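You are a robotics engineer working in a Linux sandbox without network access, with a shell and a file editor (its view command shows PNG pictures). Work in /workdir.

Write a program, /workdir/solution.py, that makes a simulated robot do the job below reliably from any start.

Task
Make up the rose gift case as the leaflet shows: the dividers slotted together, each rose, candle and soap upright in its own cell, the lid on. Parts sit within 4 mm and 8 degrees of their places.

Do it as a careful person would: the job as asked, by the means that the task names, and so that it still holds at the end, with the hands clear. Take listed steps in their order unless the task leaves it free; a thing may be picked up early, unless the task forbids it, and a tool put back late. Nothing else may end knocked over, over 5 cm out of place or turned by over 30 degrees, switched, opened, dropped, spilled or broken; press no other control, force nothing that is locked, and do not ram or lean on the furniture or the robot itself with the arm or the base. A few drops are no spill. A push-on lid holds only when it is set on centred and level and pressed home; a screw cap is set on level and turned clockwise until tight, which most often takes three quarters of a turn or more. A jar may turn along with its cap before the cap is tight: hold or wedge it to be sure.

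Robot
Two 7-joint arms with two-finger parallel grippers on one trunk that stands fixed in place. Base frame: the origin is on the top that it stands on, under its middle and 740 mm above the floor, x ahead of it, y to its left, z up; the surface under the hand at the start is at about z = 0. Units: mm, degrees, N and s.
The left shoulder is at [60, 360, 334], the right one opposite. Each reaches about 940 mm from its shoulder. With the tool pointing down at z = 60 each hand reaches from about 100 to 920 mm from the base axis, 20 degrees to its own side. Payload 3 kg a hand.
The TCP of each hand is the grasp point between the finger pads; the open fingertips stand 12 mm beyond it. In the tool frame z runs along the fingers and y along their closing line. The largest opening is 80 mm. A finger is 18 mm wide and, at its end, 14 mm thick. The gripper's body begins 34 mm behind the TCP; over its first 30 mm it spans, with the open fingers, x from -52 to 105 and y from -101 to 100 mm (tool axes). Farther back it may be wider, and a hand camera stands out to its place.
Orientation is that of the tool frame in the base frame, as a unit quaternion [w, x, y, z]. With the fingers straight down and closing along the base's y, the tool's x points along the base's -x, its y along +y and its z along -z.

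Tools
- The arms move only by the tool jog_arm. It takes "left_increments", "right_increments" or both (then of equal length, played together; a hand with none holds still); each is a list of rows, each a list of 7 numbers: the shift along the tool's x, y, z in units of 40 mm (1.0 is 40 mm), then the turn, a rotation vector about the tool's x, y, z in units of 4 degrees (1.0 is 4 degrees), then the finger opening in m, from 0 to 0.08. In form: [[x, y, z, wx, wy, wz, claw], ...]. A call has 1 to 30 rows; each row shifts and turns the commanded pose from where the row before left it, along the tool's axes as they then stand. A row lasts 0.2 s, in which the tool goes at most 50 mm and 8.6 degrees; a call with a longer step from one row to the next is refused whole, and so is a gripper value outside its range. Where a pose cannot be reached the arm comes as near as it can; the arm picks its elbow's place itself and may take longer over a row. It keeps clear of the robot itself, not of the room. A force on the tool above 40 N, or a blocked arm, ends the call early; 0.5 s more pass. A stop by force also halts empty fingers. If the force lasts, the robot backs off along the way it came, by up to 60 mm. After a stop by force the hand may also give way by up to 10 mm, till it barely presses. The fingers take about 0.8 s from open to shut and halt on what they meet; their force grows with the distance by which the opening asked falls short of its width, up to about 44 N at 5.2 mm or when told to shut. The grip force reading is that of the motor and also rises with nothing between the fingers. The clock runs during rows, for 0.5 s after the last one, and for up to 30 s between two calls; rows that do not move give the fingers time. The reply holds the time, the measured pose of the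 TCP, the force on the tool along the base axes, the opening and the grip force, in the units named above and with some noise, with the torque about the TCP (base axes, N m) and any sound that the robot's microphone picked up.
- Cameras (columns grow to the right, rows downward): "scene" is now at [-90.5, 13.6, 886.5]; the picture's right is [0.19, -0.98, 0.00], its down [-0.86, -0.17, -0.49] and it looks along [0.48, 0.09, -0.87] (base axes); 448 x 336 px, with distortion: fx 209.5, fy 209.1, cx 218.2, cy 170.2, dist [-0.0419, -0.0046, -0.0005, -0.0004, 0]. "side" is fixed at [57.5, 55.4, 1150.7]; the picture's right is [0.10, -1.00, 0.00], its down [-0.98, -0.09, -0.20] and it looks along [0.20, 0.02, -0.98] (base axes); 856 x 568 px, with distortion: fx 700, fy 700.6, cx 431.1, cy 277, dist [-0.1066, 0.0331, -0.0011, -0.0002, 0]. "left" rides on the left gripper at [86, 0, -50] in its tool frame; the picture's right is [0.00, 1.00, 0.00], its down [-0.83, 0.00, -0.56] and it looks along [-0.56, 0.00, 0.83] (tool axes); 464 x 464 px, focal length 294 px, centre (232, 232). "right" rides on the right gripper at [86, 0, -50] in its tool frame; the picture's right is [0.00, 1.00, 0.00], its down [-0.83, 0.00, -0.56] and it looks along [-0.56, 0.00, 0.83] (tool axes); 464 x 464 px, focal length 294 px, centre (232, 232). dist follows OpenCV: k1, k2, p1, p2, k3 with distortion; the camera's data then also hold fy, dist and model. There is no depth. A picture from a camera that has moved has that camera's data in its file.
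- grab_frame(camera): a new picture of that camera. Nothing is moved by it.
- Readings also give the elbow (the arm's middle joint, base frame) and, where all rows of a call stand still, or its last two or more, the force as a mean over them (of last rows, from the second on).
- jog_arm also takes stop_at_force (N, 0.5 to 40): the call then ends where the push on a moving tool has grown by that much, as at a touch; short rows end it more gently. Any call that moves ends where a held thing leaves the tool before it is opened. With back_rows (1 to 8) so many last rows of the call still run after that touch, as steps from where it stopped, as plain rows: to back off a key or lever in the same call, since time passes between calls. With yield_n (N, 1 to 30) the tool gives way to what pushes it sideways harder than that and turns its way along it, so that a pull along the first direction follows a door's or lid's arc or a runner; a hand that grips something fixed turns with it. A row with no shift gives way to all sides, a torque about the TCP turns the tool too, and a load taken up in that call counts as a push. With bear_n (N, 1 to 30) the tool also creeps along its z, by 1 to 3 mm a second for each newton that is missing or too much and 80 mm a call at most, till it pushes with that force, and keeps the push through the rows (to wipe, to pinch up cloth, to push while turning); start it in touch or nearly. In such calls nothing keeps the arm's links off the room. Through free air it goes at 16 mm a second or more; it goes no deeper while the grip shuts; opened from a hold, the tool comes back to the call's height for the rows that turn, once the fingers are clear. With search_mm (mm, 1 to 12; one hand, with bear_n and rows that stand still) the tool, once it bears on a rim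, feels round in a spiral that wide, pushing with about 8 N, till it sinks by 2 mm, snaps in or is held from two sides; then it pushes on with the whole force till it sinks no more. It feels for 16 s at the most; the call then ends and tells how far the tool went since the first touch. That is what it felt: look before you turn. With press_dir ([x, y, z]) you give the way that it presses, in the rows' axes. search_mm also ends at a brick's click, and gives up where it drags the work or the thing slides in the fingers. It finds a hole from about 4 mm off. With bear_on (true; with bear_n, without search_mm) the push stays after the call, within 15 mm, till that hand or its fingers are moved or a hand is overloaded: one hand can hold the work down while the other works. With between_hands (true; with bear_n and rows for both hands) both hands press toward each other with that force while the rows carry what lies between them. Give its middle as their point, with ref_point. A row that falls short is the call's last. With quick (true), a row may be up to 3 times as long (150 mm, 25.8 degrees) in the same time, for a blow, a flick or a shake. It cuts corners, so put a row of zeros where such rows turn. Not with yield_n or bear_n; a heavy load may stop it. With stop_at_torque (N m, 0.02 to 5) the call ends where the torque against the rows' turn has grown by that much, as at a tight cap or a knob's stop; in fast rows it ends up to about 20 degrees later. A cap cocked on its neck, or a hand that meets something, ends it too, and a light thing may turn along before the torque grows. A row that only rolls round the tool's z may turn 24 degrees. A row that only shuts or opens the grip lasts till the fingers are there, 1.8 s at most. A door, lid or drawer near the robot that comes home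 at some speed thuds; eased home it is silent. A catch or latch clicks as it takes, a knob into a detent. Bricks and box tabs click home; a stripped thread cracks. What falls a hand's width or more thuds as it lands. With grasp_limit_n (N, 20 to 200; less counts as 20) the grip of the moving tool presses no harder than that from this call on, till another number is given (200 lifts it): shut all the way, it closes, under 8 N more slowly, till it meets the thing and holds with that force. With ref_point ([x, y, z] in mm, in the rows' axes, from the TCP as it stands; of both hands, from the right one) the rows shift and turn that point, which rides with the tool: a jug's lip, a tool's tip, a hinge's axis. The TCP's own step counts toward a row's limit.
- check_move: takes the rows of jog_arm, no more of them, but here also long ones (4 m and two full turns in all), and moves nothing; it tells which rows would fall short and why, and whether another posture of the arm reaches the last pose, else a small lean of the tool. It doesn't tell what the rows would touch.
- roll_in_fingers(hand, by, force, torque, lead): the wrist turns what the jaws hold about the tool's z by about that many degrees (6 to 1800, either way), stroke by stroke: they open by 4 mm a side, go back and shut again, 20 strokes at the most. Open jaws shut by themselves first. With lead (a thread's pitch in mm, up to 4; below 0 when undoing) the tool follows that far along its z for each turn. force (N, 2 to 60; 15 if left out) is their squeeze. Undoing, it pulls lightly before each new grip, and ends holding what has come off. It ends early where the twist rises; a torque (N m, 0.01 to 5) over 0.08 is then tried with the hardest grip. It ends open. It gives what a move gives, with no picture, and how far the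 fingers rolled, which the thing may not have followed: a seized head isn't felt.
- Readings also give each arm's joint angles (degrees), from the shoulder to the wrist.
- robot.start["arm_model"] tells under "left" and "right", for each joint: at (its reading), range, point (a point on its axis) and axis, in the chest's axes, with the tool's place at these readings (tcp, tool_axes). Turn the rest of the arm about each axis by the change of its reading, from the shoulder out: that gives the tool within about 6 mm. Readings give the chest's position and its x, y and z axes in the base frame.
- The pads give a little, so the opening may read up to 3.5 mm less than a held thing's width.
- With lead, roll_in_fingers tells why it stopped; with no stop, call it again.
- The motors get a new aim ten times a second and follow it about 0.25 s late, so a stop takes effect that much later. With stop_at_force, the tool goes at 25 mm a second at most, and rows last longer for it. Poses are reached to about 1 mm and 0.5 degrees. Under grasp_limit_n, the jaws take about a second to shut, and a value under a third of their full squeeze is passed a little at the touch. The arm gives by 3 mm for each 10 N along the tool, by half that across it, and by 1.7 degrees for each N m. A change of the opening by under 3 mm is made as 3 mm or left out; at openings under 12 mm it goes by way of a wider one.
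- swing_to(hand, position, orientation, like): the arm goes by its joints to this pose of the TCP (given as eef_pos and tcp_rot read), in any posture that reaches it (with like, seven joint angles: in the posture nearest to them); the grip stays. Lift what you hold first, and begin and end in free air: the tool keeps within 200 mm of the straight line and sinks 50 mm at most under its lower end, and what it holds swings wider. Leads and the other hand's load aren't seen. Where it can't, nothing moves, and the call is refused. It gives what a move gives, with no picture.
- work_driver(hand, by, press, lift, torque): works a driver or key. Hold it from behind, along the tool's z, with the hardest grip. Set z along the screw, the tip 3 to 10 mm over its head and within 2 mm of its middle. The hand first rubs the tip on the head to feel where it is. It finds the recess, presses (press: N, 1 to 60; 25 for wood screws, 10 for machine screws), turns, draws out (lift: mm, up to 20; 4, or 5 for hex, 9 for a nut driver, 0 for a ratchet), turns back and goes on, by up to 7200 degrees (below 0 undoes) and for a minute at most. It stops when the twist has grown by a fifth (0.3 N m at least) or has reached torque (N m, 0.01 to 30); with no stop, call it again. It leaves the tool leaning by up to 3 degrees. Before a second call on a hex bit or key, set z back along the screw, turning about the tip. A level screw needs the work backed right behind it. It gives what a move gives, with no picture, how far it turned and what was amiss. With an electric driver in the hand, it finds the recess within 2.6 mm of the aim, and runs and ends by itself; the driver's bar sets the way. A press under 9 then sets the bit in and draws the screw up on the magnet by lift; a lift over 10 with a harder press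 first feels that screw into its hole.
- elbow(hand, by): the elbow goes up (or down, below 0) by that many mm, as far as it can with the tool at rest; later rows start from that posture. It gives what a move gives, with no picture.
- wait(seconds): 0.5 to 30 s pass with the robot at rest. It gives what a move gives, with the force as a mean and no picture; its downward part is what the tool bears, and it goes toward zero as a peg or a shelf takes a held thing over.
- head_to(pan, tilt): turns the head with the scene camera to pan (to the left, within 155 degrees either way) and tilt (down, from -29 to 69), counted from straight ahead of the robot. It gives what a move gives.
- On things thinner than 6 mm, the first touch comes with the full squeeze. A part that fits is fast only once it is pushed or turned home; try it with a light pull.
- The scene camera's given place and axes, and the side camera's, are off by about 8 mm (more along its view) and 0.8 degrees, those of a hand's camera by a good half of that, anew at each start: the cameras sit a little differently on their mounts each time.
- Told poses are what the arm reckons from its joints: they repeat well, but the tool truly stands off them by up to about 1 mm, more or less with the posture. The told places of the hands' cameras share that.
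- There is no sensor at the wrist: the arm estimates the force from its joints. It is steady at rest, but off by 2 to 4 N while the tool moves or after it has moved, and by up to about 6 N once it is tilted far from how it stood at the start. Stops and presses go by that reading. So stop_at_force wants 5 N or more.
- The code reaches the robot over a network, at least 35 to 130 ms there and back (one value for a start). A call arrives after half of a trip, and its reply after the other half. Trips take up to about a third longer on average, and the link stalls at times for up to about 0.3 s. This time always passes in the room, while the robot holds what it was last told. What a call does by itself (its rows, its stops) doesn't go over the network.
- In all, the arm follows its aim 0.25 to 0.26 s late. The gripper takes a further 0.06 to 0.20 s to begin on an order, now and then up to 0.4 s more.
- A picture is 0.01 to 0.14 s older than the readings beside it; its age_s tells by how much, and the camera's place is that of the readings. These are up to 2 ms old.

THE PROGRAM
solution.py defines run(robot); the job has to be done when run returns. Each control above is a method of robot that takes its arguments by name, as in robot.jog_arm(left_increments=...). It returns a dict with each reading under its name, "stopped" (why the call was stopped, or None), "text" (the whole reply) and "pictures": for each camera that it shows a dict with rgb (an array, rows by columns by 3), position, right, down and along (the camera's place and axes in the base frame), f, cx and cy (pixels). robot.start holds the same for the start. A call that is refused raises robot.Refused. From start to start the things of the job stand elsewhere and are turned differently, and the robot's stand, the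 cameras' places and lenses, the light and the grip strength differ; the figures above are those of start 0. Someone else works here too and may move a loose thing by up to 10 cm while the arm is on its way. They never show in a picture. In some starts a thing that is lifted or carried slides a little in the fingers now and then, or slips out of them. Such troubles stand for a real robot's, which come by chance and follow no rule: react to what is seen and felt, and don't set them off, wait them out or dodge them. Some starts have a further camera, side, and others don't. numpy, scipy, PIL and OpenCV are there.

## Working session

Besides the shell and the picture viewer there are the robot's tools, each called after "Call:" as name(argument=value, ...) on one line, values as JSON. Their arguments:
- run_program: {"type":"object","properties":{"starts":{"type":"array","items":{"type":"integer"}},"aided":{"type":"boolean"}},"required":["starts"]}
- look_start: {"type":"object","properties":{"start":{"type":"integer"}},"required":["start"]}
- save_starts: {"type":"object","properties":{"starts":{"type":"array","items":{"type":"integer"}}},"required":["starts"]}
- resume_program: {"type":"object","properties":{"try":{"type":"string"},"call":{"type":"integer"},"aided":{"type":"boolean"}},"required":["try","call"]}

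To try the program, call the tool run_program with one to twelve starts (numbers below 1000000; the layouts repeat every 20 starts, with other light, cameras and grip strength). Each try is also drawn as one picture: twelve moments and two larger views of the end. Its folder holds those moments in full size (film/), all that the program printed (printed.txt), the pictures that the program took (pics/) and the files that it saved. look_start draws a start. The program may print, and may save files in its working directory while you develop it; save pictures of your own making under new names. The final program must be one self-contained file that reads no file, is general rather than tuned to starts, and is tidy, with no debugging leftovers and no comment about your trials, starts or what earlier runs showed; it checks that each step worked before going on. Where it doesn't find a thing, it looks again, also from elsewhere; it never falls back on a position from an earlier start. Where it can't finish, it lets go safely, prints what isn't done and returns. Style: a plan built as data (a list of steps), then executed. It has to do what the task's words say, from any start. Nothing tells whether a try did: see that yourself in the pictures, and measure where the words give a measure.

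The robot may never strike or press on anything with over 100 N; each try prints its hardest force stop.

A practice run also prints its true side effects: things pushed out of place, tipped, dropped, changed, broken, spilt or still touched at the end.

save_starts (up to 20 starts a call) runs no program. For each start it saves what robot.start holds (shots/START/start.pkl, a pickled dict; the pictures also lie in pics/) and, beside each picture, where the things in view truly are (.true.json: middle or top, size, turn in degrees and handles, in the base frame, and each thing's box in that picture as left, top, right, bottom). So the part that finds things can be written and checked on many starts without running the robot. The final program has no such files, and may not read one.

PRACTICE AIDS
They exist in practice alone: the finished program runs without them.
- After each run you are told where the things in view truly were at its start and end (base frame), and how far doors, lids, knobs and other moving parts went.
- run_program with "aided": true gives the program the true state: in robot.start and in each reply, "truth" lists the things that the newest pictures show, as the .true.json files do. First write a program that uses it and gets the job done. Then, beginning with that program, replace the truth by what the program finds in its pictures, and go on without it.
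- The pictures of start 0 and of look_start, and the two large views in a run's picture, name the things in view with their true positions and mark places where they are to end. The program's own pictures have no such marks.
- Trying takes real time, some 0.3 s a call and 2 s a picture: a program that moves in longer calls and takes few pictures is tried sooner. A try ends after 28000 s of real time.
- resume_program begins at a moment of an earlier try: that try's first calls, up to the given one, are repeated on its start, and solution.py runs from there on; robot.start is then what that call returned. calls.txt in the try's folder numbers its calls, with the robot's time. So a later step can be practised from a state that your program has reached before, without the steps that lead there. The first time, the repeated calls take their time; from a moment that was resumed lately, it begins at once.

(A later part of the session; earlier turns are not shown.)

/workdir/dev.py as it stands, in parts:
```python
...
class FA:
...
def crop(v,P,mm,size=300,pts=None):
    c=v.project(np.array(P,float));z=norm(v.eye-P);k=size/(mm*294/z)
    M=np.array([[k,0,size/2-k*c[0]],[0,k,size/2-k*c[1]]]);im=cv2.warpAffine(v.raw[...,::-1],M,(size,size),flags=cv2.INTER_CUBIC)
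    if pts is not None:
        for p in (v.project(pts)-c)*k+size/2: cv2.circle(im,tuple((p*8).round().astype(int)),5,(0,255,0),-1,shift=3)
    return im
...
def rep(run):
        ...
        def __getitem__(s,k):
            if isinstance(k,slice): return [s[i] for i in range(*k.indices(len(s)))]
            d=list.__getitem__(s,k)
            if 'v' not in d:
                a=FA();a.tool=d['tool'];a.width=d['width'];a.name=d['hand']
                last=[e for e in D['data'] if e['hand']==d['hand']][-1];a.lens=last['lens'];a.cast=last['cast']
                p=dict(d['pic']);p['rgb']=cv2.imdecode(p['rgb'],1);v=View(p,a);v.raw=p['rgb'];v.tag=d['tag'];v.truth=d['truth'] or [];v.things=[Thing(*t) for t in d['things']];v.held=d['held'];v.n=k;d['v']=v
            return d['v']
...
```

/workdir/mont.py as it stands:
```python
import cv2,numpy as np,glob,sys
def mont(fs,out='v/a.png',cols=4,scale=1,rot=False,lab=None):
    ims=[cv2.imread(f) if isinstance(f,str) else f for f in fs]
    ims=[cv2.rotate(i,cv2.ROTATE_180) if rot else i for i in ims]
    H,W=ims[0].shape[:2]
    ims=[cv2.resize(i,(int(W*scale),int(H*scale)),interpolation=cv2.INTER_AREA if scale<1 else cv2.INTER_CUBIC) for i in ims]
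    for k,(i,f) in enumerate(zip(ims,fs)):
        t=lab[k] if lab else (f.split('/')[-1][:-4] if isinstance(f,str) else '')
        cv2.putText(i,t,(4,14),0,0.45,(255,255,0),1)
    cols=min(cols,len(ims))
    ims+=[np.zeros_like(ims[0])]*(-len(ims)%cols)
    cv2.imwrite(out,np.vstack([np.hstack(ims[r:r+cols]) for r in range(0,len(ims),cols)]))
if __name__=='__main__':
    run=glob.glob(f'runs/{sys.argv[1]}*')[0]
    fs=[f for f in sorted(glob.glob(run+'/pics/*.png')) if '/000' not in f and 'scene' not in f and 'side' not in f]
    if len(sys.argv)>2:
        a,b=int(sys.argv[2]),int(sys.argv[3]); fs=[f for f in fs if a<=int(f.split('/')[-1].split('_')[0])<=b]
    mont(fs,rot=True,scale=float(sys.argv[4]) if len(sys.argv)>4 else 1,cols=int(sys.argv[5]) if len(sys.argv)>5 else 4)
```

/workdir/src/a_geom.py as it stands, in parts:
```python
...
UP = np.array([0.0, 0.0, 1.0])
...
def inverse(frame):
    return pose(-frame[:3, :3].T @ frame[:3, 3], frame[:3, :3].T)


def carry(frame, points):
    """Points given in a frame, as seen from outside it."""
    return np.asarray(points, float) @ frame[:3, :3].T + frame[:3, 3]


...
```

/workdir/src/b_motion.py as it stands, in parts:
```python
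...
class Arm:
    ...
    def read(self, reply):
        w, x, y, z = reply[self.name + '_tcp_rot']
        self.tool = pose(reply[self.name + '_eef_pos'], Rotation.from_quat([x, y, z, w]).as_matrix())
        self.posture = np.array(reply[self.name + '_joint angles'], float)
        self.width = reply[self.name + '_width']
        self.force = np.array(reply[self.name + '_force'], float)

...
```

```bash
cd /workdir && cat src/f_job.py
```

```text
# ---------------------------------------------------------------- the plan

@dataclass(frozen=True)
class Step:
    """One part and its place in the case, in cells from the middle."""
    kind: str
    cell: tuple = (0, 0)

    def __str__(self):
        return self.kind if self.kind == 'lid' else f'{self.kind} at {self.cell}'

    def frame(self, case):
        z = LID_SEAT if self.kind == 'lid' else CASE_FLOOR
        return case.frame @ pose([*CELL * self.cell, z], turn(2, 90 * (self.kind == 'short divider')))


LID_SEAT = 12.0
PLAN = [
    Step('long divider', (0, 0.5)), Step('long divider', (0, -0.5)),
    Step('short divider', (0.5, 0)), Step('short divider', (-0.5, 0)),
    Step('candle', (1, 0)), Step('candle', (-1, 0)),
    Step('soap', (0, 1)), Step('soap', (0, -1)),
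    Step('white rose', (0, 0)),
    Step('red rose', (1, 1)), Step('red rose', (1, -1)), Step('red rose', (-1, 1)), Step('red rose', (-1, -1)),
    Step('lid'),
]
TRIES_A_STEP = 10


# ---------------------------------------------------------------- ways to hold the parts

@dataclass(frozen=True)
class Handling:
    opening: float  # of the fingers on their way to the part
    force: float  # of the grip
    widths: tuple  # between which the fingers stand when they hold it
    slack: float  # by how much it may be measured off its place


HANDLING = {**dict.fromkeys(DIVIDERS, Handling(12, 200, (0.8, 4.5), 3.2)),
            **dict.fromkeys(PROFILES, Handling(53, 20, (26, 46), 2.5)),
            'soap': Handling(56, 20, (26, 46), 2.5), 'lid': Handling(44, 200, (15, 25), 4.5)}
ROUND_GRIP = CASE_TOP + 1.5 + FINGERTIP - CASE_FLOOR  # the height of the grip at which the fingers clear the dividers
APPROACH = 60.0  # how far over its place a part is carried, or the hand looks before it picks
CLEAR = 42.0  # how far over its place a part still touches nothing


def over(tool):
    """The way straight down to a pose."""
    return [shifted(tool, APPROACH * UP), tool]


def toward(tool):
    """The way along the fingers to a pose."""
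    return [shifted(tool, -APPROACH * unit(tool[:3, 2] - 0.5 * UP)), tool]


def divider_holds(thing):
    """Holds between a divider's slots and above its holders: best deep, near its middle, with an end in sight."""
    offsets = (18, 45, 60, 72) if thing.kind == 'long divider' else (12, 45, 55, 66)
    stands = [(5 * rank, offset, pitch) for (rank, offset), pitch in product(enumerate(offsets), (0, 12, -12, 24))]
    stands += [(25, -offset, pitch) for offset, pitch in product((offsets[0], offsets[-1] + 9), (24, 34, 45, 54))]
    below = np.vstack([surface_points('holder'), sheet_points((100, 7), 4, 7)])
    for (cost, offset, pitch), depth, flip in product(stands, (19, 14, 10), (0, 180)):
        height = DIVIDER_HEIGHT - depth + FINGERTIP * np.cos(np.radians(pitch))
        hold = pose(rot=turn(2, flip)) @ pose((-offset, 0, height), pointing_down(0, pitch))
        if box_gaps(finger_boxes(0), carry(inverse(hold), below)).min() > 1:
            yield 1.5 * depth - cost - 0.4 * abs(pitch), hold


def upright_holds(thing):
    """Holds on a round part from its top."""
    for roll, pitch in product(range(0, 360, 15), (0, 10, -10)):
        yield -abs(pitch), pose((ROUND_GRIP + 0.15 * abs(pitch)) * UP, pointing_down(roll, pitch))


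def lying_holds(thing):
    """Holds on a lying round part with the fingers level, leaning toward its top; shallow ones as a last resort."""
    upward = thing.frame[2, :3]
    for pitch, flip, rise in product(range(-70, 75, 5), (0, 180), (0, 10, 17)):
        hold = pose(28 * UP + rise * upward, pointing_down(bearing(-upward) + flip, pitch))
        if (thing.frame @ hold)[2, 2] < -0.5:
            yield -0.5 * abs(pitch - 45) - 2 * rise, hold


def lid_holds(thing):
    for roll in range(0, 360, 45):
        yield 0, pose((LID_TOP + 2.5 + FINGERTIP) * UP, pointing_down(roll))


def is_lying(thing):
    return thing.kind in PROFILES and tilt_of(thing.frame) > 35


def picks_of(thing):
    holds = (divider_holds if thing.kind in DIVIDERS else lid_holds if thing.kind == 'lid'
             else lying_holds if is_lying(thing) else upright_holds)
    return [Option(score, toward(thing.frame @ hold), thing, hold) for score, hold in holds(thing)]


def squared(hold, kind):
    """A hold as it is once the fingers have shut and drawn the part to their middle."""
    if kind in DIVIDERS:
        square = Rotation.align_vectors([(0, np.sign(hold[1, 1]), 0)], [hold[:3, 1]])[0].as_matrix()
        return pose(hold[:3, 3] * (1, 0, 1), square @ hold[:3, :3])
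    return hold @ pose((0, -(hold[:3, 3] * (1, 1, 0)) @ hold[:3, 1], 0))


def offset_from(place, thing):
    """How far the worst point of a thing is from where it belongs."""
    kind = thing.kind
    points = (edge_marks(DIVIDERS[kind])[[0, -1], :3] if kind in DIVIDERS
              else corners(LID_SIDES, LID_TOP) if kind == 'lid' else [(0, 0, 30)])
    return cKDTree(carry(place, points)).query(carry(thing.frame, points))[0].max()


# ---------------------------------------------------------------- doing it

class Job:
    def __init__(self, robot):
        self.robot = robot
        self.arms = [Arm(robot, name) for name in ('right', 'left')]
        self.scene = Scene()
        self.arm = self.arms[0]  # the one that works; the other one rests
        self.held, self.hold = None, None  # the thing in its hand, and the tool's pose in that thing's frame
        self.mishap = None  # where something last went wrong

    # ---- the two arms

    def other(self, arm):
        return self.arms[arm is self.arms[0]]

    def use(self, arm):
        """Makes one arm the working one, with the other out of its way."""
        if arm is not self.arm:
            self.rest(self.other(arm))
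            self.arm = arm
        return arm

    def rest(self, arm):
        arm.reach_any([Option(0, [pose((x, arm.side * 470, 560), pointing_down(arm.side * 20))]) for x in (400, 440)],
                      self.scene.clutter())
        self.other(arm).neighbour = arm.body()

    def looker(self, point):
        """The arm that is best placed to look at a point."""
        return self.use(min(self.arms, key=lambda arm: abs(norm((point - arm.chain.shoulder)[:2]) - 470)
                            - 130 * (arm is self.arm)))

    # ---- finding things

    def prepare(self):
        scene, surveys = self.scene, []
        for arm in self.arms:
            arm.move(shifted(arm.aim, [min(0, 520 - arm.aim[0, 3]), 0, max(0, 330 - arm.aim[2, 3])]), speed=200)
            self.other(arm).neighbour = arm.body()
        for arm in self.arms[::-1]:
            surveys.append(scene.survey(self.use(arm)))
            scene.calibrate(arm, surveys[-1])
            scene.note_ground(surveys[-1])
        scene.note_room()
        scene.note_leaflet(sum(surveys, []))
        for views in surveys:
            scene.update(views)
        LOG(scene.room[:, 1], [(thing.kind, *thing.middle().round().tolist(), round(tilt_of(thing.frame))) for thing in scene.things])

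    def is_missing(self, kind):
        return len(self.scene.all(kind)) < sum(step.kind == kind for step in PLAN)

    def search(self, kind):
        """Looks for missing things of a kind: where something last went wrong, and then all over the table."""
        scene = self.scene
        if self.is_missing(kind) and self.mishap is not None:
            scene.look_around(self.looker(self.mishap), self.mishap)
        for arm in (self.arm, self.other(self.arm)):
            if self.is_missing(kind):
                scene.update(scene.survey(self.use(arm), height=arm.random.uniform(330, 420)))

    def find(self, kind):
        """The loose things of a kind that are best taken next, where a new look shows them."""
        scene = self.scene

        def urgency(thing):
            return 0 if scene.in_case(thing) else 1 + (tilt_of(thing.frame) > 11) + is_lying(thing)

        self.search(kind)
        if not scene.loose(kind):
            raise Trouble(f'no {kind} is to be seen')
        first = min(scene.loose(kind), key=urgency)
        if scene.in_case(first) and not is_lying(first):
            return [first]
        spot = first.middle() + (40 * (kind in DIVIDERS), 0, LID_TOP * (kind == 'lid'))
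        seen = scene.look_around(self.looker(spot), spot, yaw_of(first.frame) if kind in DIVIDERS else None)
        things = sorted([thing for thing in seen if thing.kind == kind], key=urgency)
        LOG('found', [(thing.kind, *thing.middle().round().tolist(), round(tilt_of(thing.frame))) for thing in seen])
        if not things:
            raise Trouble(f'the {kind} is not where it was')
        if kind in PROFILES and tilt_of(things[0].frame) > 11:
            scene.look_closely(self.arm, things[0])
            LOG('closely', things[0].middle(), tilt_of(things[0].frame), things[0].frame[:3, 2])
            return things[:1]
        return [thing for thing in things if urgency(thing) == urgency(things[0])]

    # ---- picking up

    def choose(self, things, places, without=()):
        """Pairs of an arm and a pick from which one of `places(hold)` can be reached, the best first."""
        scene, fitting, ranked = self.scene, [], []
        for thing in things:
            fitting += scene.clutter(thing, *without).let_through(picks_of(thing), HANDLING[thing.kind].opening,
                                                                  0.5 if scene.in_case(thing) else 2.0)
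        clutter = scene.clutter(*without)
        for arm in self.arms:
            fitting.sort(key=lambda pick: 0.06 * abs(arm.swerve(pick.way[1])) - pick.score)
            enough = len(ranked) + 3
            for pick in arm.rank(fitting, clutter, count=20):
                onward = arm.rank_onward(pick.posture, places(pick.hold), clutter)
                if onward:
                    ranked.append((pick.score + 0.5 * onward[0].score + 6 * (arm is self.arm), arm, pick))
                if len(ranked) == enough:
                    break
        LOG('choose', len(fitting), [(a.name[0], round(s)) for s, a, _ in ranked])
        return [(arm, pick) for _, arm, pick in sorted(ranked, key=lambda entry: -entry[0])]

    def take(self, things, places):
        """Picks one of some things up; returns False if neither hand can get at any of them."""
        for arm, pick in self.choose(things, places):
            thing = pick.thing
            LOG('hold', arm.name, thing.kind, thing.middle(), pick.hold[:3, 3], tilt_of(pick.hold), yaw_of(pick.hold), pick.posture)
            self.use(arm).grip(HANDLING[thing.kind].opening)
            if arm.reach(pick.way, self.scene.clutter()):
                if not self.scene.confirm(thing, arm.look()):
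                    self.scene.things.remove(thing)
                    raise Trouble(f'the {thing.kind} is not where it was')
                self.grasp(thing, toward(thing.frame @ pick.hold))
                return True
        return False

    def grasp(self, thing, way):
        """Goes in along a way, shuts the fingers on a thing and lifts it."""
        arm, scene, handling = self.arm, self.scene, HANDLING[thing.kind]
        scene.things.remove(thing)
        arm.move(between(*way, 0.35))
        if arm.feel(way[1][:3, 3] - arm.aim[:3, 3], 10, speed=25) > 3:
            arm.move(way[0])
            raise Trouble(f'the fingers met something on their way to the {thing.kind}')
        arm.settle(way[1], 0.8)
        arm.grip(0, grasp_limit_n=handling.force)
        LOG('gripped', arm.width)
        if not self.grips(thing):
            arm.grip(handling.opening)
            arm.move(way[0])
            raise Trouble(f'the fingers did not shut on the {thing.kind}')
        if thing.kind in DIVIDERS and not scene.in_case(thing):
            scene.things.append(Thing('holder', thing.frame))
        self.note_hold(thing, squared(inverse(thing.frame) @ arm.tool, thing.kind))
        arm.move(shifted(arm.aim, 12 * UP), speed=40)
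        arm.move(shifted(arm.aim, 50 * UP))
        self.check_grip()

    def grips(self, thing):
        least, most = HANDLING[thing.kind].widths
        return least < self.arm.width < most

    def check_grip(self):
        if not self.grips(self.held):
            raise Lost(f'the {self.held.kind} has slipped out')

    def note_hold(self, thing, hold):
        self.held, self.hold = thing, hold
        self.arm.load = boxes_around(carry(inverse(hold), surface_points(thing.kind))) if thing else NO_BOXES

    # ---- putting down

    def places(self, step, hold):
        """The ways to set a part that is held so at its place in the case."""
        scene, spins = self.scene, (0, 180)
        if step.kind in PROFILES:
            spins = [side * bearing(CELL) + flip - bearing(-hold[:3, 0]) for side in (1, -1) for flip in spins]
        place, handling = step.frame(scene.one('case')), HANDLING[step.kind]
        options = [Option(0, over(place @ pose(rot=turn(2, spin)) @ hold), spin=spin) for spin in spins]
        unplaced = [thing for thing in scene.loose(step.kind) if scene.in_case(thing)]
        clutter = scene.clutter(*unplaced, *scene.all(*DIVIDERS) * (step.kind in PROFILES))
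        return clutter.let_through(options, handling.opening, 0.5)

    def spare_places(self, thing, away_from=NO_POINTS):
        """A function that gives the ways to set a thing, held somehow, at a free spot."""
        frames = self.scene.free_places(thing, away_from)
        frames = frames[:24:3] + frames[24::len(frames) // 12 + 1]
        spins = range(0, 360, 45 if thing.kind in PROFILES else 180)
        clutter = self.scene.clutter(thing)
        return lambda hold: clutter.let_through(
            [Option(-0.03 * norm(frame[:3, 3] - thing.middle()), over(frame @ pose(rot=turn(2, spin)) @ hold))
             for frame in frames for spin in spins], HANDLING[thing.kind].opening + 8, 4)

    def carry_to(self, options):
        arm, clutter = self.arm, self.scene.clutter()
        option = arm.reach_any(arm.rank_onward(arm.posture, options, clutter, count=6), clutter)
        self.check_grip()
        return option

    def release(self, wider=0.0):
        arm, thing = self.arm, self.held
        thing.frame = arm.tool @ inverse(self.hold)
        self.scene.things.append(thing)
        self.note_hold(None, None)
        arm.grip(HANDLING[thing.kind].opening + wider)
        arm.move(toward(arm.aim)[0], speed=80)
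        return thing

    def put_down(self, places):
        """Sets the held thing down at a free spot."""
        arm, tool = self.arm, self.carry_to(places(self.hold)).way[1]
        LOG('put down at', tool[:3, 3], tilt_of(tool))
        SNAP(arm, 'put down')
        arm.move(shifted(tool, 16 * UP), speed=70)
        left = arm.feel(-18 * UP, 8, speed=12)
        LOG('left', left)
        self.release(wider=8)

    def empty_hand(self):
        if self.held:
            self.held.frame = self.arm.tool @ inverse(self.hold)
            self.put_down(self.spare_places(self.held))

    def let_go(self):
        """Lowers the held thing where it is until it rests on something, and opens the hand."""
        if self.held:
            self.arm.feel(-self.arm.tool[2, 3] * UP, 8)
            self.release()

    def set_aside(self, things, away_from=NO_POINTS):
        """Sets the first of some things that a hand can get at upright on a free spot; returns whether it did."""
        for thing in things:
            places = self.spare_places(thing, away_from)
            if self.take([thing], places):
                self.put_down(places)
                return True
        return False

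    def make_room(self, things):
        """Moves what is most in the way of the pick that would be best for one of some things on a clear table."""
        others = [thing for thing in self.scene.loose('lid', *PROFILES) if thing not in things]
        for _, pick in self.choose(things, self.spare_places(things[0]), others)[:1]:
            tool, boxes = pick.way[1], np.vstack([HAND_BOXES, finger_boxes(HANDLING[pick.thing.kind].opening)])
            gaps = {thing: box_gaps(boxes, carry(inverse(tool), thing.points())).min() for thing in others}
            if self.set_aside(sorted([thing for thing in others if gaps[thing] < 60], key=gaps.get),
                              np.vstack([carry(tool, box_corners(boxes)), pick.thing.points()])):
                return
        raise Trouble(f'neither hand can get at the {things[0].kind}')

    def measure_hold(self):
        """Takes a picture of the held thing and notes how it sits in the fingers; returns the picture."""
        arm, kind = self.arm, self.held.kind
        view = arm.look()
        frame = view.tool @ inverse(self.hold)
        if kind in DIVIDERS:
            frame, _, shift = refit_divider(view, kind, frame, [0.1, 1.5, 0.3])
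            if shift is None:
                arm.move(shifted(arm.aim, 28 * UP))
                view = arm.look()
                frame, _, shift = refit_divider(view, kind, view.tool @ inverse(self.hold), [0.1, 1.5, 0.3])
            if shift is None or abs(shift) > 2.2 and abs(self.hold[0, 3]) > 30:
                raise Trouble(f'the {kind} does not sit well in the fingers')
        self.note_hold(self.held, inverse(frame) @ view.tool)
        return view

    def hover_over(self, step):
        """Brings the held thing over its place and measures both anew; returns the tool's pose at that place."""
        scene, arm = self.scene, self.arm
        for _ in range(3):
            spin = self.carry_to(self.places(step, self.hold)).spin
            view = self.measure_hold()
            in_hand = Thing(step.kind, view.tool @ inverse(self.hold))
            if scene.track_case([view], [] if step.kind == 'lid' else in_hand.solids()):
                return step.frame(scene.one('case')) @ pose(rot=turn(2, spin)) @ self.hold
            arm.move(shifted(arm.aim, 60 * UP))
            scene.find_case(arm)
        raise Trouble('the case does not stay in sight')

    def set_in(self, step):
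        """Lowers the held thing onto its place and lets go of it."""
        arm, tool = self.arm, self.hover_over(step)
        arm.move(shifted(tool, CLEAR * UP), speed=60)
        arm.settle(shifted(tool, CLEAR * UP))
        arm.feel(-(CLEAR + 4 * (step.kind == 'lid')) * UP, 8, speed=15)
        LOG('lowered', arm.force, arm.tool[:3, 3] - tool[:3, 3])
        self.check_grip()
        if arm.tool[2, 3] - tool[2, 3] > 11:
            raise Trouble(f'the {step.kind} does not go in')
        self.release().step = step

    # ---- checking

    def placed(self, step):
        return next((thing for thing in self.scene.things if thing.step == step), None)

    def check(self, step):
        """Measures a part that was set in the case; unless it is at its place, it counts as loose again."""
        scene, thing = self.scene, self.placed(step)
        spot = [*CELL * step.cell, LID_SEAT + LID_TOP if step.kind == 'lid' else CASE_TOP]
        views = scene.inspect(self.arm, spot, *((145, 0) if step.kind in PROFILES else (220, 140)))
        place = step.frame(scene.one('case'))
        frame = scene.measure_placed(step.kind, place, views)
        if frame is not None:
            thing.frame = frame
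        LOG('offset', frame is not None and offset_from(place, thing))
        if frame is None or offset_from(place, thing) > HANDLING[step.kind].slack:
            thing.step = None
            if frame is None:
                scene.things.remove(thing)
            raise Trouble(f'the {step.kind} is not at its place')

    # ---- the steps

    def attempt(self, step):
        """Works toward a step: does it, or clears away what keeps it from being done."""
        self.empty_hand()
        things = self.find(step.kind)
        if is_lying(things[0]) or not self.take(things, lambda hold: self.places(step, hold)):
            return self.set_aside(things) or self.make_room(things)
        self.set_in(step)
        self.check(step)

    def recover(self):
        """Takes the hand up out of whatever went wrong."""
        arm = self.arm
        self.mishap = arm.tool[:3, 3] * (1, 1, 0)
        if self.held and not self.grips(self.held):
            self.note_hold(None, None)
        if arm.tool[2, 3] < 130:
            arm.move(shifted(arm.aim, min(130 - arm.tool[2, 3], 70) * UP), speed=60)

    def tries(self, what, action, *arguments):
        """Does something and returns whether it went through; if not, says why and backs out of it."""
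        try:
            action(*arguments)
            return True
        except (Trouble, self.robot.Refused) as trouble:
            print(f'{what}: {trouble}')
            LOG('TROUBLE', trouble)
            with suppress(Trouble, self.robot.Refused):
                self.recover()
            return False

    def to_do(self):
        return [step for step in PLAN if not self.placed(step)]

    def work(self):
        if not any(self.tries('first look', self.prepare) for _ in range(3)):
            return
        tries = dict.fromkeys(PLAN, 0)
        while self.to_do() and tries[self.to_do()[0]] < TRIES_A_STEP:
            step = self.to_do()[0]
            tries[step] += 1
            LOG('=====', step)
            self.tries(step, self.attempt, step)

    def finish(self):
        """Leaves the hands empty and clear of the work."""
        if not self.tries('putting down', self.empty_hand):
            self.tries('letting go', self.let_go)
        self.tries('going to rest', self.rest, self.arm)


def run(robot):
    job = Job(robot)
    job.work()
    job.finish()
    print('Not done: ' + ', '.join(map(str, job.to_do())) if job.to_do() else 'The gift case is made up.')
```

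```bash
cd /workdir && cat src/z_dev.py dev.py off.py ed.py lg.sh x/drop.py x/a.py x/b.py x/c.py t16.py t9.py
```

```text
import pickle, time, traceback, base64, zlib
np.set_printoptions(linewidth=250, suppress=True, precision=1)
_LOG = open('log.txt', 'w'); _DATA = []; _STATES = []; _STATE = dict(n=0, truth=None, t=0, call=0)
def LOG(*a):
    print(*[round(float(x), 2) if isinstance(x, (float, np.floating)) else x for x in a], file=_LOG, flush=True)
def SNAP(arm, tag):
    _STATE['tag'] = tag; return arm.look()
class Spy:
    def __init__(s, r): s._r = r; s.start = r.start; s.Refused = r.Refused
    def __getattr__(s, n):
        f = getattr(s._r, n)
        def g(**k):
            try: o = f(**k)
            except Exception as e:
                LOG('  ##', n, 'REFUSED', e); raise
            _STATE['call'] += 1
            h = k.get('hand') or ('left' if 'left_increments' in k else 'right')
            if o.get('truth'): _STATE['truth'] = o['truth']
            if n == 'check_move':
                if 'short' in o['text']: LOG('  ##', n, o['text'][:150])
            elif n not in ('grab_frame', 'wait'):
                LOG('  ##', _STATE['call'], n[:5], h[0], o['time_s'], np.array(o[h + '_eef_pos']), np.round(o[h + '_joint angles']).astype(int), len(k.get(h + '_increments', [])), 'F', np.array(o[h + '_force']), 'w', o[h + '_width'], o['stopped'] or '', o['text'][o['text'].find('sound'):][:60] if 'sound' in o['text'] else '')
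            return o
        return g
def _plain(t): return (t.kind, t.frame.copy(), t.step and (t.step.kind, t.step.cell))
_look = Arm.look
def look(self):
    _STATE['truth'] = None
    v = _look(self); tag = _STATE.pop('tag', None) or '/'.join(f.name for f in traceback.extract_stack()[-7:-1] if f.name not in ('run', 'views_of', 'go_look', '<listcomp>', 'tries', 'work', 'attempt_'))
    job = _STATE['job']; v.number = len(_DATA)
    _DATA.append(dict(tag=tag, hand=self.name, pic=v.picture, tool=v.tool, width=v.width, lens=self.lens.copy(), cast=self.cast.copy(), truth=_STATE['truth'],
                      things=[_plain(t) for t in job.scene.things], held=job.held and (job.held.kind, job.hold.copy())))
    LOG('  pic', v.number, tag)
    return v
Arm.look = look
_vinit = View.__init__
def vinit(self, picture, arm): self.picture = picture; _vinit(self, picture, arm)
View.__init__ = vinit
_ARM = ('neighbour', 'load', 'lens', 'cast', 'aim', 'opening', 'tool', 'posture', 'width')
def _dump(job):
    s = job.scene
    return dict(call=_STATE['call'], pic=len(_DATA), things=[_plain(t) for t in s.things], room=s.room.copy(), mat=s.mat.astype('f2'), wood=s.wood.astype('f2'),
                arms=[{k: np.copy(getattr(a, k)) for k in _ARM} for a in job.arms], arm=job.arms.index(job.arm), mishap=job.mishap,
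                held=job.held and _plain(job.held), hold=job.hold, start={k: v for k, v in job.robot.start.items() if k not in ('pictures', 'truth', 'text')})
def _restore(job, d):
    s = job.scene; mk = lambda t: Thing(t[0], t[1], t[2] and Step(*t[2]))
    s.things = [mk(t) for t in d['things']]; s.room = d['room']; s.mat = d['mat'].astype('f4'); s.wood = d['wood'].astype('f4')
    for a, e in zip(job.arms, d['arms']):
        for k in _ARM: setattr(a, k, e[k] if e[k].ndim else float(e[k]))
    job.arm = job.arms[d['arm']]; job.mishap = d['mishap']; job.held = d['held'] and mk(d['held']); job.hold = d['hold']
def MARK(job, tag=''):
    _STATES.append(_dump(job)); LOG('  state', len(_STATES) - 1, 'call', _STATE['call'], tag)
_attempt = Job.attempt
def attempt_(self, step): MARK(self); return _attempt(self, step)
Job.attempt = attempt_
RESUME = None
_jinit = Job.__init__
def jinit(self, robot):
    _STATE['job'] = self
    if RESUME:
        d = pickle.loads(zlib.decompress(base64.b64decode(RESUME))); robot.start = d['start']; _STATE['call'] = d['call']
    _jinit(self, robot)
    if RESUME: _restore(self, d); self.prepare = lambda: None
Job.__init__ = jinit
MAIN = run
def run(robot):
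    t0 = time.process_time(); spy = Spy(robot)
    try: MAIN(spy)
    except BaseException:
        LOG(traceback.format_exc()); print(traceback.format_exc()[-600:])
    finally:
        LOG('cpu', time.process_time() - t0)
        for d in _DATA:
            p = dict(d['pic']); p['rgb'] = cv2.imencode('.png', np.asarray(p['rgb']))[1]; d['pic'] = p
        pickle.dump(dict(data=_DATA, states=_STATES, start={k: v for k, v in spy.start.items() if k != 'pictures'}), open('data.pkl', 'wb'))
import pickle,glob,time,sys
for f in("a_geom","b_motion","c_parts","d_vision","d2_fallen","e_scene"): exec(open(f'src/{f}.py').read())
from mont import mont
np.set_printoptions(linewidth=200,suppress=True,precision=2)
def LOG(*a): pass
class FA:
    def __init__(s): s.lens=np.zeros(6);s.cast=np.zeros(2)
def load(r):
    D=pickle.load(open(r,'rb'));A={'left':FA(),'right':FA()};V={'left':[],'right':[]}
    for d in D['data']:
        a=A[d['hand']];a.tool=d['tool'];a.width=d['width'];v=View(d['pic'],a);v.tag=d['tag'];v.raw=d['pic']['rgb'];V[d['hand']].append(v)
    T={}
    for t in D['truth']: T.setdefault(t['name'],[]).append(t)
    return A,V,T
def tagged(V,*t): return [v for v in V if v.tag in t]
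RUNS=sorted(glob.glob('runs/00[56]*/data.pkl'))
def dots(im,v,P,c=(0,255,0),k=1):
    for p in (v.project(P)+.5)*k-.5:
        if abs(p).max()<3000: cv2.circle(im,tuple((p*8).round().astype(int)),4,c,-1,shift=3)
def bgr(v,k=1): return cv2.resize(v.raw[...,::-1],None,fx=k,fy=k,interpolation=cv2.INTER_CUBIC)
def loadcal(r):
    cal=pickle.load(open('v/cal.pkl','rb'));A,V,T=load(r)
    for h in A:
        A[h].cast,A[h].lens,c=cal[r,h]
        for v in V[h]: v.refresh()
    return A,V,T,c
def crop(v,P,mm,size=300,pts=None):
    c=v.project(np.array(P,float));z=norm(v.eye-P);k=size/(mm*294/z)
    M=np.array([[k,0,size/2-k*c[0]],[0,k,size/2-k*c[1]]]);im=cv2.warpAffine(v.raw[...,::-1],M,(size,size),flags=cv2.INTER_CUBIC)
    if pts is not None:
        for p in (v.project(pts)-c)*k+size/2: cv2.circle(im,tuple((p*8).round().astype(int)),5,(0,255,0),-1,shift=3)
    return im
PAL=np.array([(90,160,210),(60,70,110),(160,255,255),(255,255,255),(200,150,130),(255,60,170),(0,0,255),(0,160,0),(0,140,255)],'u1')
def labcrop(v,P,mm,size=300,pts=None):
    raw=v.raw;v.raw=PAL[v.labels][...,::-1].copy();v.raw[v.free<.5]//=2;im=crop(v,P,mm,size,pts);v.raw=raw;return im
def rep(run):
    D=pickle.load(open(glob.glob(f'runs/{run}/data.pkl')[0],'rb'))
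    class L(list):
        def __getitem__(s,k):
            if isinstance(k,slice): return [s[i] for i in range(*k.indices(len(s)))]
            d=list.__getitem__(s,k)
            if 'v' not in d:
                a=FA();a.tool=d['tool'];a.width=d['width'];a.name=d['hand']
                last=[e for e in D['data'] if e['hand']==d['hand']][-1];a.lens=last['lens'];a.cast=last['cast']
                p=dict(d['pic']);p['rgb']=cv2.imdecode(p['rgb'],1);v=View(p,a);v.raw=p['rgb'];v.tag=d['tag'];v.truth=d['truth'] or [];v.things=[Thing(*t) for t in d['things']];v.held=d['held'];v.n=k;d['v']=v
            return d['v']
    return L(D['data'])
def solids(v,*k): return [t.points() for t in v.things if t.kind in k]
exec(open('dev.py').read());exec(open('src/f_job.py').read())
def SNAP(*a): pass
_z=open('src/z_dev.py').read();exec(_z[_z.index('_ARM ='):_z.index('def MARK')])
class FakeRobot:
    class Refused(Exception): pass
def state(run,n):
    d=pickle.load(open(f'runs/{run}/data.pkl','rb'))['states'][n];r=FakeRobot();r.start=d['start'];j=Job(r);_restore(j,d);return j
def edit(path, pairs):
    s=open(path).read()
    for a,b in pairs:
        if isinstance(a,tuple):
            assert s.count(a[0])==1,(path,a[0],s.count(a[0]))
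            i=s.index(a[0]);j=s.index(a[1],i) if a[1] else len(s);s=s[:i]+b+s[j:]
        else:
            assert s.count(a)==1,(path,a,s.count(a))
            s=s.replace(a,b)
    open(path,'w').write(s)
grep -v -e '##' -e '  pic' runs/$1/log.txt | cut -c1-${2:-170}

_INJ = dict(f=None)
_jog = Arm.jog
def jog(self, rows, **o):
    f = _INJ['f']
    if f is not None and _INJ.get('on') and len(rows) > 3 and f < 1:
        n = int(f * len(rows)); wide = min(80, self.width + 10); _INJ['f'] = None
        rows = rows[:n] + [r[:6] + [wide / 1000] for r in rows[n:n + 3]] + [[0.] * 6 + [wide / 1000]] * 2
        _jog(self, rows); self.aim = self.tool; self.grip(0); LOG('INJECTED at', self.tool[:3, 3], f)
        raise Lost('injected drop')
    return _jog(self, rows, **o)
Arm.jog = jog
_carry = Job.carry_to
def carry_to(self, options):
    _INJ['on'] = True
    try: o = _carry(self, options)
    finally: _INJ['on'] = False
    if _INJ['f'] is not None:
        _INJ['f'] = None; a = self.arm
        a.move(shifted(a.aim, _INJ.get('off', np.zeros(3))) @ pose(rot=turn(1, _INJ.get('tip', 0))))
        a.grip(a.width + 10); a.grip(0); LOG('INJECTED at hover', _INJ.get('off'))
        raise Lost('injected drop')
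    return o
Job.carry_to = carry_to
def _rng(robot): return np.random.default_rng(int(abs(robot.start['left_eef_pos'][0] * 10 + robot.start['right_eef_pos'][1] * 1000)))

def MAIN(robot):
    job = Job(robot); job.prepare(); rng = _rng(robot); sc = job.scene
    def one(step):
        things = job.find(step.kind)
        if not job.take(things, lambda hold: job.places(step, hold)): raise Trouble('no pick')
        _INJ['f'] = rng.uniform(0.05, 1.1); _INJ['off'] = rng.normal(0, 4, 3) * (1, 1, 0)
        job.set_in(step)
    for step in [PLAN[0], PLAN[2], PLAN[1], PLAN[3], PLAN[-1]]:
        LOG('=====', step); _INJ['f'] = None
        job.tries(step, one, step); MARK(job, 'dropped')
        def looks():
            arm = job.looker(job.mishap)
            sc.pair_over(arm, job.mishap, 280, 150)
            sc.pair_over(arm, job.mishap, 190, 150, 90 + bearing(job.mishap - arm.chain.shoulder))
        if job.mishap is not None: job.tries('look', looks)
        if job.held: job.tries('down', job.empty_hand)

def MAIN(robot):
    job = Job(robot); job.prepare(); rng = _rng(robot); sc = job.scene
    for step in PLAN[:4]:
        for _ in range(4):
            if not job.placed(step): LOG('=====', step); job.tries(step, job.attempt, step)
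    job.is_missing = lambda kind: False
    loose = Scene.loose
    Scene.loose = lambda self, *k: [t for t in loose(self, *k) if not self.in_case(t)]
    def one(step, drop):
        things = job.find(step.kind)
        if is_lying(things[0]) or not job.take(things, lambda hold: job.places(step, hold)): raise Trouble('no pick')
        if drop: _INJ['f'] = rng.uniform(0.45, 1.1); _INJ['off'] = rng.normal(0, 5, 3) * (1, 1, 0)
        job.set_in(step); job.check(step)
    for step in PLAN[4:-1]:
        LOG('=====', step); _INJ['f'] = None; job.mishap = None; MARK(job)
        job.tries(step, one, step, rng.random() < 0.65); MARK(job, 'dropped')
        def looks():
            spot = carry(sc.one('case').frame, 30 * UP); arm = job.arm
            sc.views_of(arm, spot, [(0, 0, 230)])
            sc.views_of(arm, spot, [turn(2, a) @ (110, 0, 200) for a in (0, 120, 240)])
        if job.mishap is not None: job.tries('look', looks)
        if job.held: job.tries('down', job.empty_hand)

def MAIN(robot):
    job = Job(robot); step = PLAN[2]
    for _ in range(3):
        if not job.placed(step): LOG('=====', step); job.tries(step, job.attempt, step)
exec(open('dev.py').read())
for s in eval(sys.argv[1]):
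    A=rep(f'013_start{s}');ks=[k for k in range(len(A)) if 'looks' in list.__getitem__(A,k)['tag']]
    for n,kind in enumerate(['long divider','short divider']*2):
        V=[A[k] for k in ks[4*n:4*n+4]];t0=time.time()
        R=spot_fallen_divider(V,kind,solids(V[0],*DIVIDERS))
        T=[t for v in V for t in v.truth if t['name']==kind]
        print(s,n,kind[:5],round(time.time()-t0,1),end=' ');last=[]
        for r,f in R:
            th=Thing(kind,f);t=min(T,key=lambda t:norm(t['centre']-th.middle()))
            if any(difference(f,l)[0]<3 for l in last) or len(last)>2: continue
            last.append(f)
            print('|',round(r,2),(th.middle()-t['centre']).round().astype(int),round(wrap(yaw_of(f)-t['yaw'],180)),round(tilt_of(f)),t['tilt'],end=' ')
        print()
exec(open('dev.py').read())
NAME={'candle':'votive candle','soap':'round soap','red rose':'rose bloom','white rose':'rose bloom'}
np.set_printoptions(precision=1)
for run in sys.argv[1:]:
  A=rep(run);print(run,{d['hand']:d['lens'] for d in A})
  for k in range(len(A)-1):
    d=list.__getitem__(A,k)
    if 'measure_hold' not in d['tag'] or d['held'][0] not in PROFILES: continue
    v=A[k];w=A[k+1];kind,hold=v.held;mine=v.tool@inverse(hold);R=v.tool[:3,:3]
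    near=lambda v,p:min([t for t in v.truth if t['name']==NAME[kind]],key=lambda t:norm(t['centre']-p))
    t=near(v,carry(mine,20*UP))
    case=[x for x in w.things if x.kind=='case'][0].frame;tc=[x for x in v.truth if x['name']=='gift case'][0]
    th=[x for x in w.things if x.step and x.kind==kind][-1];te=near(w,th.middle());tcw=[x for x in w.truth if x['name']=='gift case'][0]
    place=np.array(tcw['centre'][:2])+(case[:2,:2]@(CELL*th.step[1]))
    f=lambda e:(np.r_[e[:2],0]@R)[:2]
    print(k,d['hand'][0],f'{kind:10}','hold err',f(t['centre']-carry(mine,20*UP)),round(t['centre'][2]-carry(mine,20*UP)[2]),t.get('tilt'),'case err',f(tc['centre']-case[:3,3]),'end err',f(te['centre'][:2]-place),'vs released',f(te['centre']-th.middle()))
```

```bash
cd /workdir && ls runs && for r in 012_start11 012_start13; do echo == $r; grep -E "TROUBLE|left the|=====" runs/$r/log.txt | cut -c1-200; cat runs/$r/printed.txt | tail -5; done; grep -l "left the" runs/*/log.txt
```

```text
002_start8
003_start1
004_start1
005_start13
005_start8
006_start0
006_start1
006_start10
006_start11
006_start14
006_start15
006_start17
006_start18
006_start2
006_start4
006_start5
006_start9
007_start2
007_start7
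008_start2
008_start7
009_start13
009_start2
009_start4
009_start7
010_start0
010_start13
010_start4
010_start7
011_start4
012_start11
012_start13
012_start15
012_start4
013_start0
013_start3
013_start6
013_start7
014_start12
014_start3
014_start6
015_start3
== 012_start11
===== long divider at (0, 0.5)
===== long divider at (0, 0.5)
===== long divider at (0, 0.5)
===== long divider at (0, -0.5)
===== long divider at (0, -0.5)
===== short divider at (0.5, 0)
TROUBLE the short divider does not sit well in the fingers
===== short divider at (0.5, 0)
TROUBLE the left arm finds no way
===== short divider at (0.5, 0)
TROUBLE the left arm finds no way
===== short divider at (0.5, 0)
TROUBLE the left arm finds no way
===== short divider at (0.5, 0)
TROUBLE the left arm finds no way
===== short divider at (0.5, 0)
TROUBLE the left arm finds no way
===== short divider at (0.5, 0)
TROUBLE the left arm finds no way
===== short divider at (0.5, 0)
TROUBLE the left arm finds no way
===== short divider at (0.5, 0)
TROUBLE the left arm finds no way
===== short divider at (0.5, 0)
TROUBLE the left arm finds no way
    option = arm.reach_any(arm.rank_onward(arm.posture, options, clutter, count=6), clutter)
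  File "solution.py", line 620, in reach_any
    raise Trouble(f'the {self.name} arm finds no way')
<run_path>.Trouble: the left arm finds no way

== 012_start13
===== long divider at (0, 0.5)
===== long divider at (0, -0.5)
===== short divider at (0.5, 0)
===== short divider at (-0.5, 0)
  ## 223 jog_a r 300.1 [ 169.7 -225.5   89.4] [-20  42  77 160 -53  90  22] 4 F [ 0.6 -0.5 -0.9] w 0.0 stopped in row 4 (right hand): the held thing left the tool; the commanded pose is now the measur
TROUBLE the right arm stopped in row 4 (right hand): the held thing left the tool; the commanded pose is now the measured one
===== short divider at (-0.5, 0)
===== candle at (1, 0)
===== candle at (-1, 0)
===== soap at (0, 1)
===== soap at (0, -1)
===== white rose at (0, 0)
===== red rose at (1, 1)
===== red rose at (1, -1)
TROUBLE the case does not stay in sight
===== red rose at (-1, 1)
===== red rose at (-1, 1)
===== red rose at (-1, -1)
  ## 620 jog_a l 863.1 [ 390.3 -191.3   98.7] [ 16  42  38 118 132  34   2] 29 F [0.1 0.1 1. ] w 22.4 stopped in row 29 (left hand): the held thing left the tool; the commanded pose is now the measure
TROUBLE the left arm stopped in row 29 (left hand): the held thing left the tool; the commanded pose is now the measured one
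===== red rose at (-1, -1)
===== lid
short divider at (-0.5, 0): the right arm stopped in row 4 (right hand): the held thing left the tool; the commanded pose is now the measured one
red rose at (1, -1): the case does not stay in sight
red rose at (-1, -1): the left arm stopped in row 29 (left hand): the held thing left the tool; the commanded pose is now the measured one
The gift case is made up.
runs/012_start13/log.txt
```

```bash
cd /workdir && grep -B3 -A3 "left the" runs/01[012]*/log.txt | cut -c1-220 | head -80; ls runs/012_start11; cat runs/012_start11/*.txt | grep -v "##" | tail -5 | cut -c1-300
```

```text
runs/012_start13/log.txt-  ## 221 jog_a r 298.0 [ 169.9 -226.3   31.2] [ -8  49  60 156 -61  86  27] 2 F [-0.4 -1.1 -0.2] w 2.7  
runs/012_start13/log.txt-gripped 2.7
runs/012_start13/log.txt-  ## 222 jog_a r 299.0 [ 169.9 -226.2   42.9] [-10  47  63 156 -60  87  26] 2 F [-0.8 -0.9 -0.4] w 2.7  
runs/012_start13/log.txt:  ## 223 jog_a r 300.1 [ 169.7 -225.5   89.4] [-20  42  77 160 -53  90  22] 4 F [ 0.6 -0.5 -0.9] w 0.0 stopped in row 4 (right hand): the held thing left the tool; the commanded pose is now the m
runs/012_start13/log.txt:TROUBLE the right arm stopped in row 4 (right hand): the held thing left the tool; the commanded pose is now the measured one
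runs/012_start13/log.txt-  ## 224 jog_a r 301.7 [ 169.5 -226.2  130. ] [-30  42  90 161 -47  95  20] 5 F [-0.2 -0.9 -1.3] w 0.0  
runs/012_start13/log.txt-===== short divider at (-0.5, 0)
runs/012_start13/log.txt-  ## 225 swing r 304.7 [ 422.3 -445.2  483.6] [-25 -26  12 121  -2  96   1] 0 F [ 0.1  0.6 -0.1] w 0.0  
--
runs/012_start13/log.txt-gripped 39.5
runs/012_start13/log.txt-  ## 617 jog_a l 855.0 [ 328.2 -127.1   40.3] [ 47  31  13 132   0   6 -30] 2 F [0.3 1.7 0.5] w 40.3  
runs/012_start13/log.txt-  ## 618 jog_a l 856.4 [ 328.5 -127.2   90.2] [ 44  24  16 134   1  12 -30] 4 F [-0.3  0.4  1. ] w 39.5  
runs/012_start13/log.txt:  ## 620 jog_a l 863.1 [ 390.3 -191.3   98.7] [ 16  42  38 118 132  34   2] 29 F [0.1 0.1 1. ] w 22.4 stopped in row 29 (left hand): the held thing left the tool; the commanded pose is now the me
runs/012_start13/log.txt:TROUBLE the left arm stopped in row 29 (left hand): the held thing left the tool; the commanded pose is now the measured one
runs/012_start13/log.txt-  ## 621 jog_a l 864.5 [ 390.6 -191.1  130. ] [ 14  37  40 119 131  32   6] 4 F [-1.3 -0.3  0.9] w 0.0  
runs/012_start13/log.txt-===== red rose at (-1, -1)
runs/012_start13/log.txt-  ## 622 swing l 868.4 [ 438.3 -220.9  209.4] [ 55  49   2  60   0  92 -36] 0 F [-0.9  2.6 -0.4] w 0.0  
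calls.txt
data.pkl
film
film.png
log.txt
pics
printed.txt
solution.py
    option = arm.reach_any(arm.rank_onward(arm.posture, options, clutter, count=6), clutter)
  File "solution.py", line 620, in reach_any
    raise Trouble(f'the {self.name} arm finds no way')
<run_path>.Trouble: the left arm finds no way
```

```bash
cd /workdir && cat > t17.py <<'E'
exec(open('dev.py').read())
NAME={'candle':'votive candle','soap':'round soap','red rose':'rose bloom','white rose':'rose bloom'}
ims=[]
for s in (3,6,12):
    A=rep(f'014_start{s}');ks=[k for k in range(len(A)) if 'looks' in list.__getitem__(A,k)['tag']]
    g=[k for k in ks if k-1 not in ks]
    for k in g:
        v=A[k];case=[t for t in v.things if t.kind=='case'][0].frame
        im=crop(v,carry(case,30*UP),260,330);cv2.putText(im,f'{s}:{k}',(5,20),0,.6,(0,0,0),2);ims.append(im)
        print(s,k,[(t['name'][:6],carry(inverse(case),t['centre']).round().astype(int).tolist(),t.get('tilt')) for t in v.truth if t['name'] in NAME.values() and abs(carry(inverse(case),t['centre'])[:2]).max()<130 and (t.get('tilt',0)>5 or t['centre'][2]>30)])
mont(ims,cols=5)
E
python3 t17.py
```

```text
3 38 []
3 45 []
3 57 [('round ', [-30, -62, 26], 90)]
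3 64 [('round ', [-30, -62, 26], 90), ('rose b', [-95, 15, 52], 0)]
3 81 [('rose b', [-52, 48, 68], 0), ('round ', [-31, -62, 26], 90), ('rose b', [-59, 55, 26], 180)]
3 88 [('rose b', [-52, 48, 68], 0), ('rose b', [-72, -48, 27], 6), ('round ', [-27, -62, 26], 90), ('rose b', [-59, 55, 26], 180)]
6 43 [('votive', [64, 59, 24], 90)]
6 50 [('votive', [-58, -6, 24], 90), ('votive', [64, 59, 24], 90)]
6 62 [('votive', [-57, -5, 24], 90), ('votive', [66, 59, 24], 90)]
6 71 [('votive', [-57, -5, 24], 90), ('votive', [66, 59, 24], 90)]
6 78 [('votive', [-57, -5, 24], 90), ('votive', [66, 59, 24], 90), ('rose b', [22, 117, 23], 98)]
6 85 [('votive', [-57, -5, 24], 90), ('votive', [66, 59, 24], 90), ('rose b', [21, 117, 23], 98), ('rose b', [55, -3, 23], 80)]
6 92 [('votive', [-57, -5, 24], 90), ('votive', [66, 59, 24], 90), ('rose b', [18, 117, 23], 99), ('rose b', [55, -3, 23], 80)]
12 58 []
12 65 [('votive', [-40, 81, 51], 0)]
12 72 [('votive', [4, 48, 24], 90)]
12 84 [('votive', [4, 49, 24], 90), ('rose b', [-3, 4, 30], 27)]
12 91 [('votive', [4, 49, 24], 90), ('rose b', [-3, 4, 30], 27)]
12 98 [('votive', [4, 49, 24], 90), ('rose b', [55, -55, 23], 78), ('rose b', [-3, 4, 30], 27)]
12 105 [('votive', [4, 49, 24], 90), ('rose b', [55, -55, 23], 78), ('rose b', [-3, 4, 30], 27)]
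12 112 [('votive', [4, 49, 24], 90), ('rose b', [55, -55, 23], 78), ('rose b', [-58, 2, 23], 78), ('rose b', [-3, 5, 30], 23)]
```

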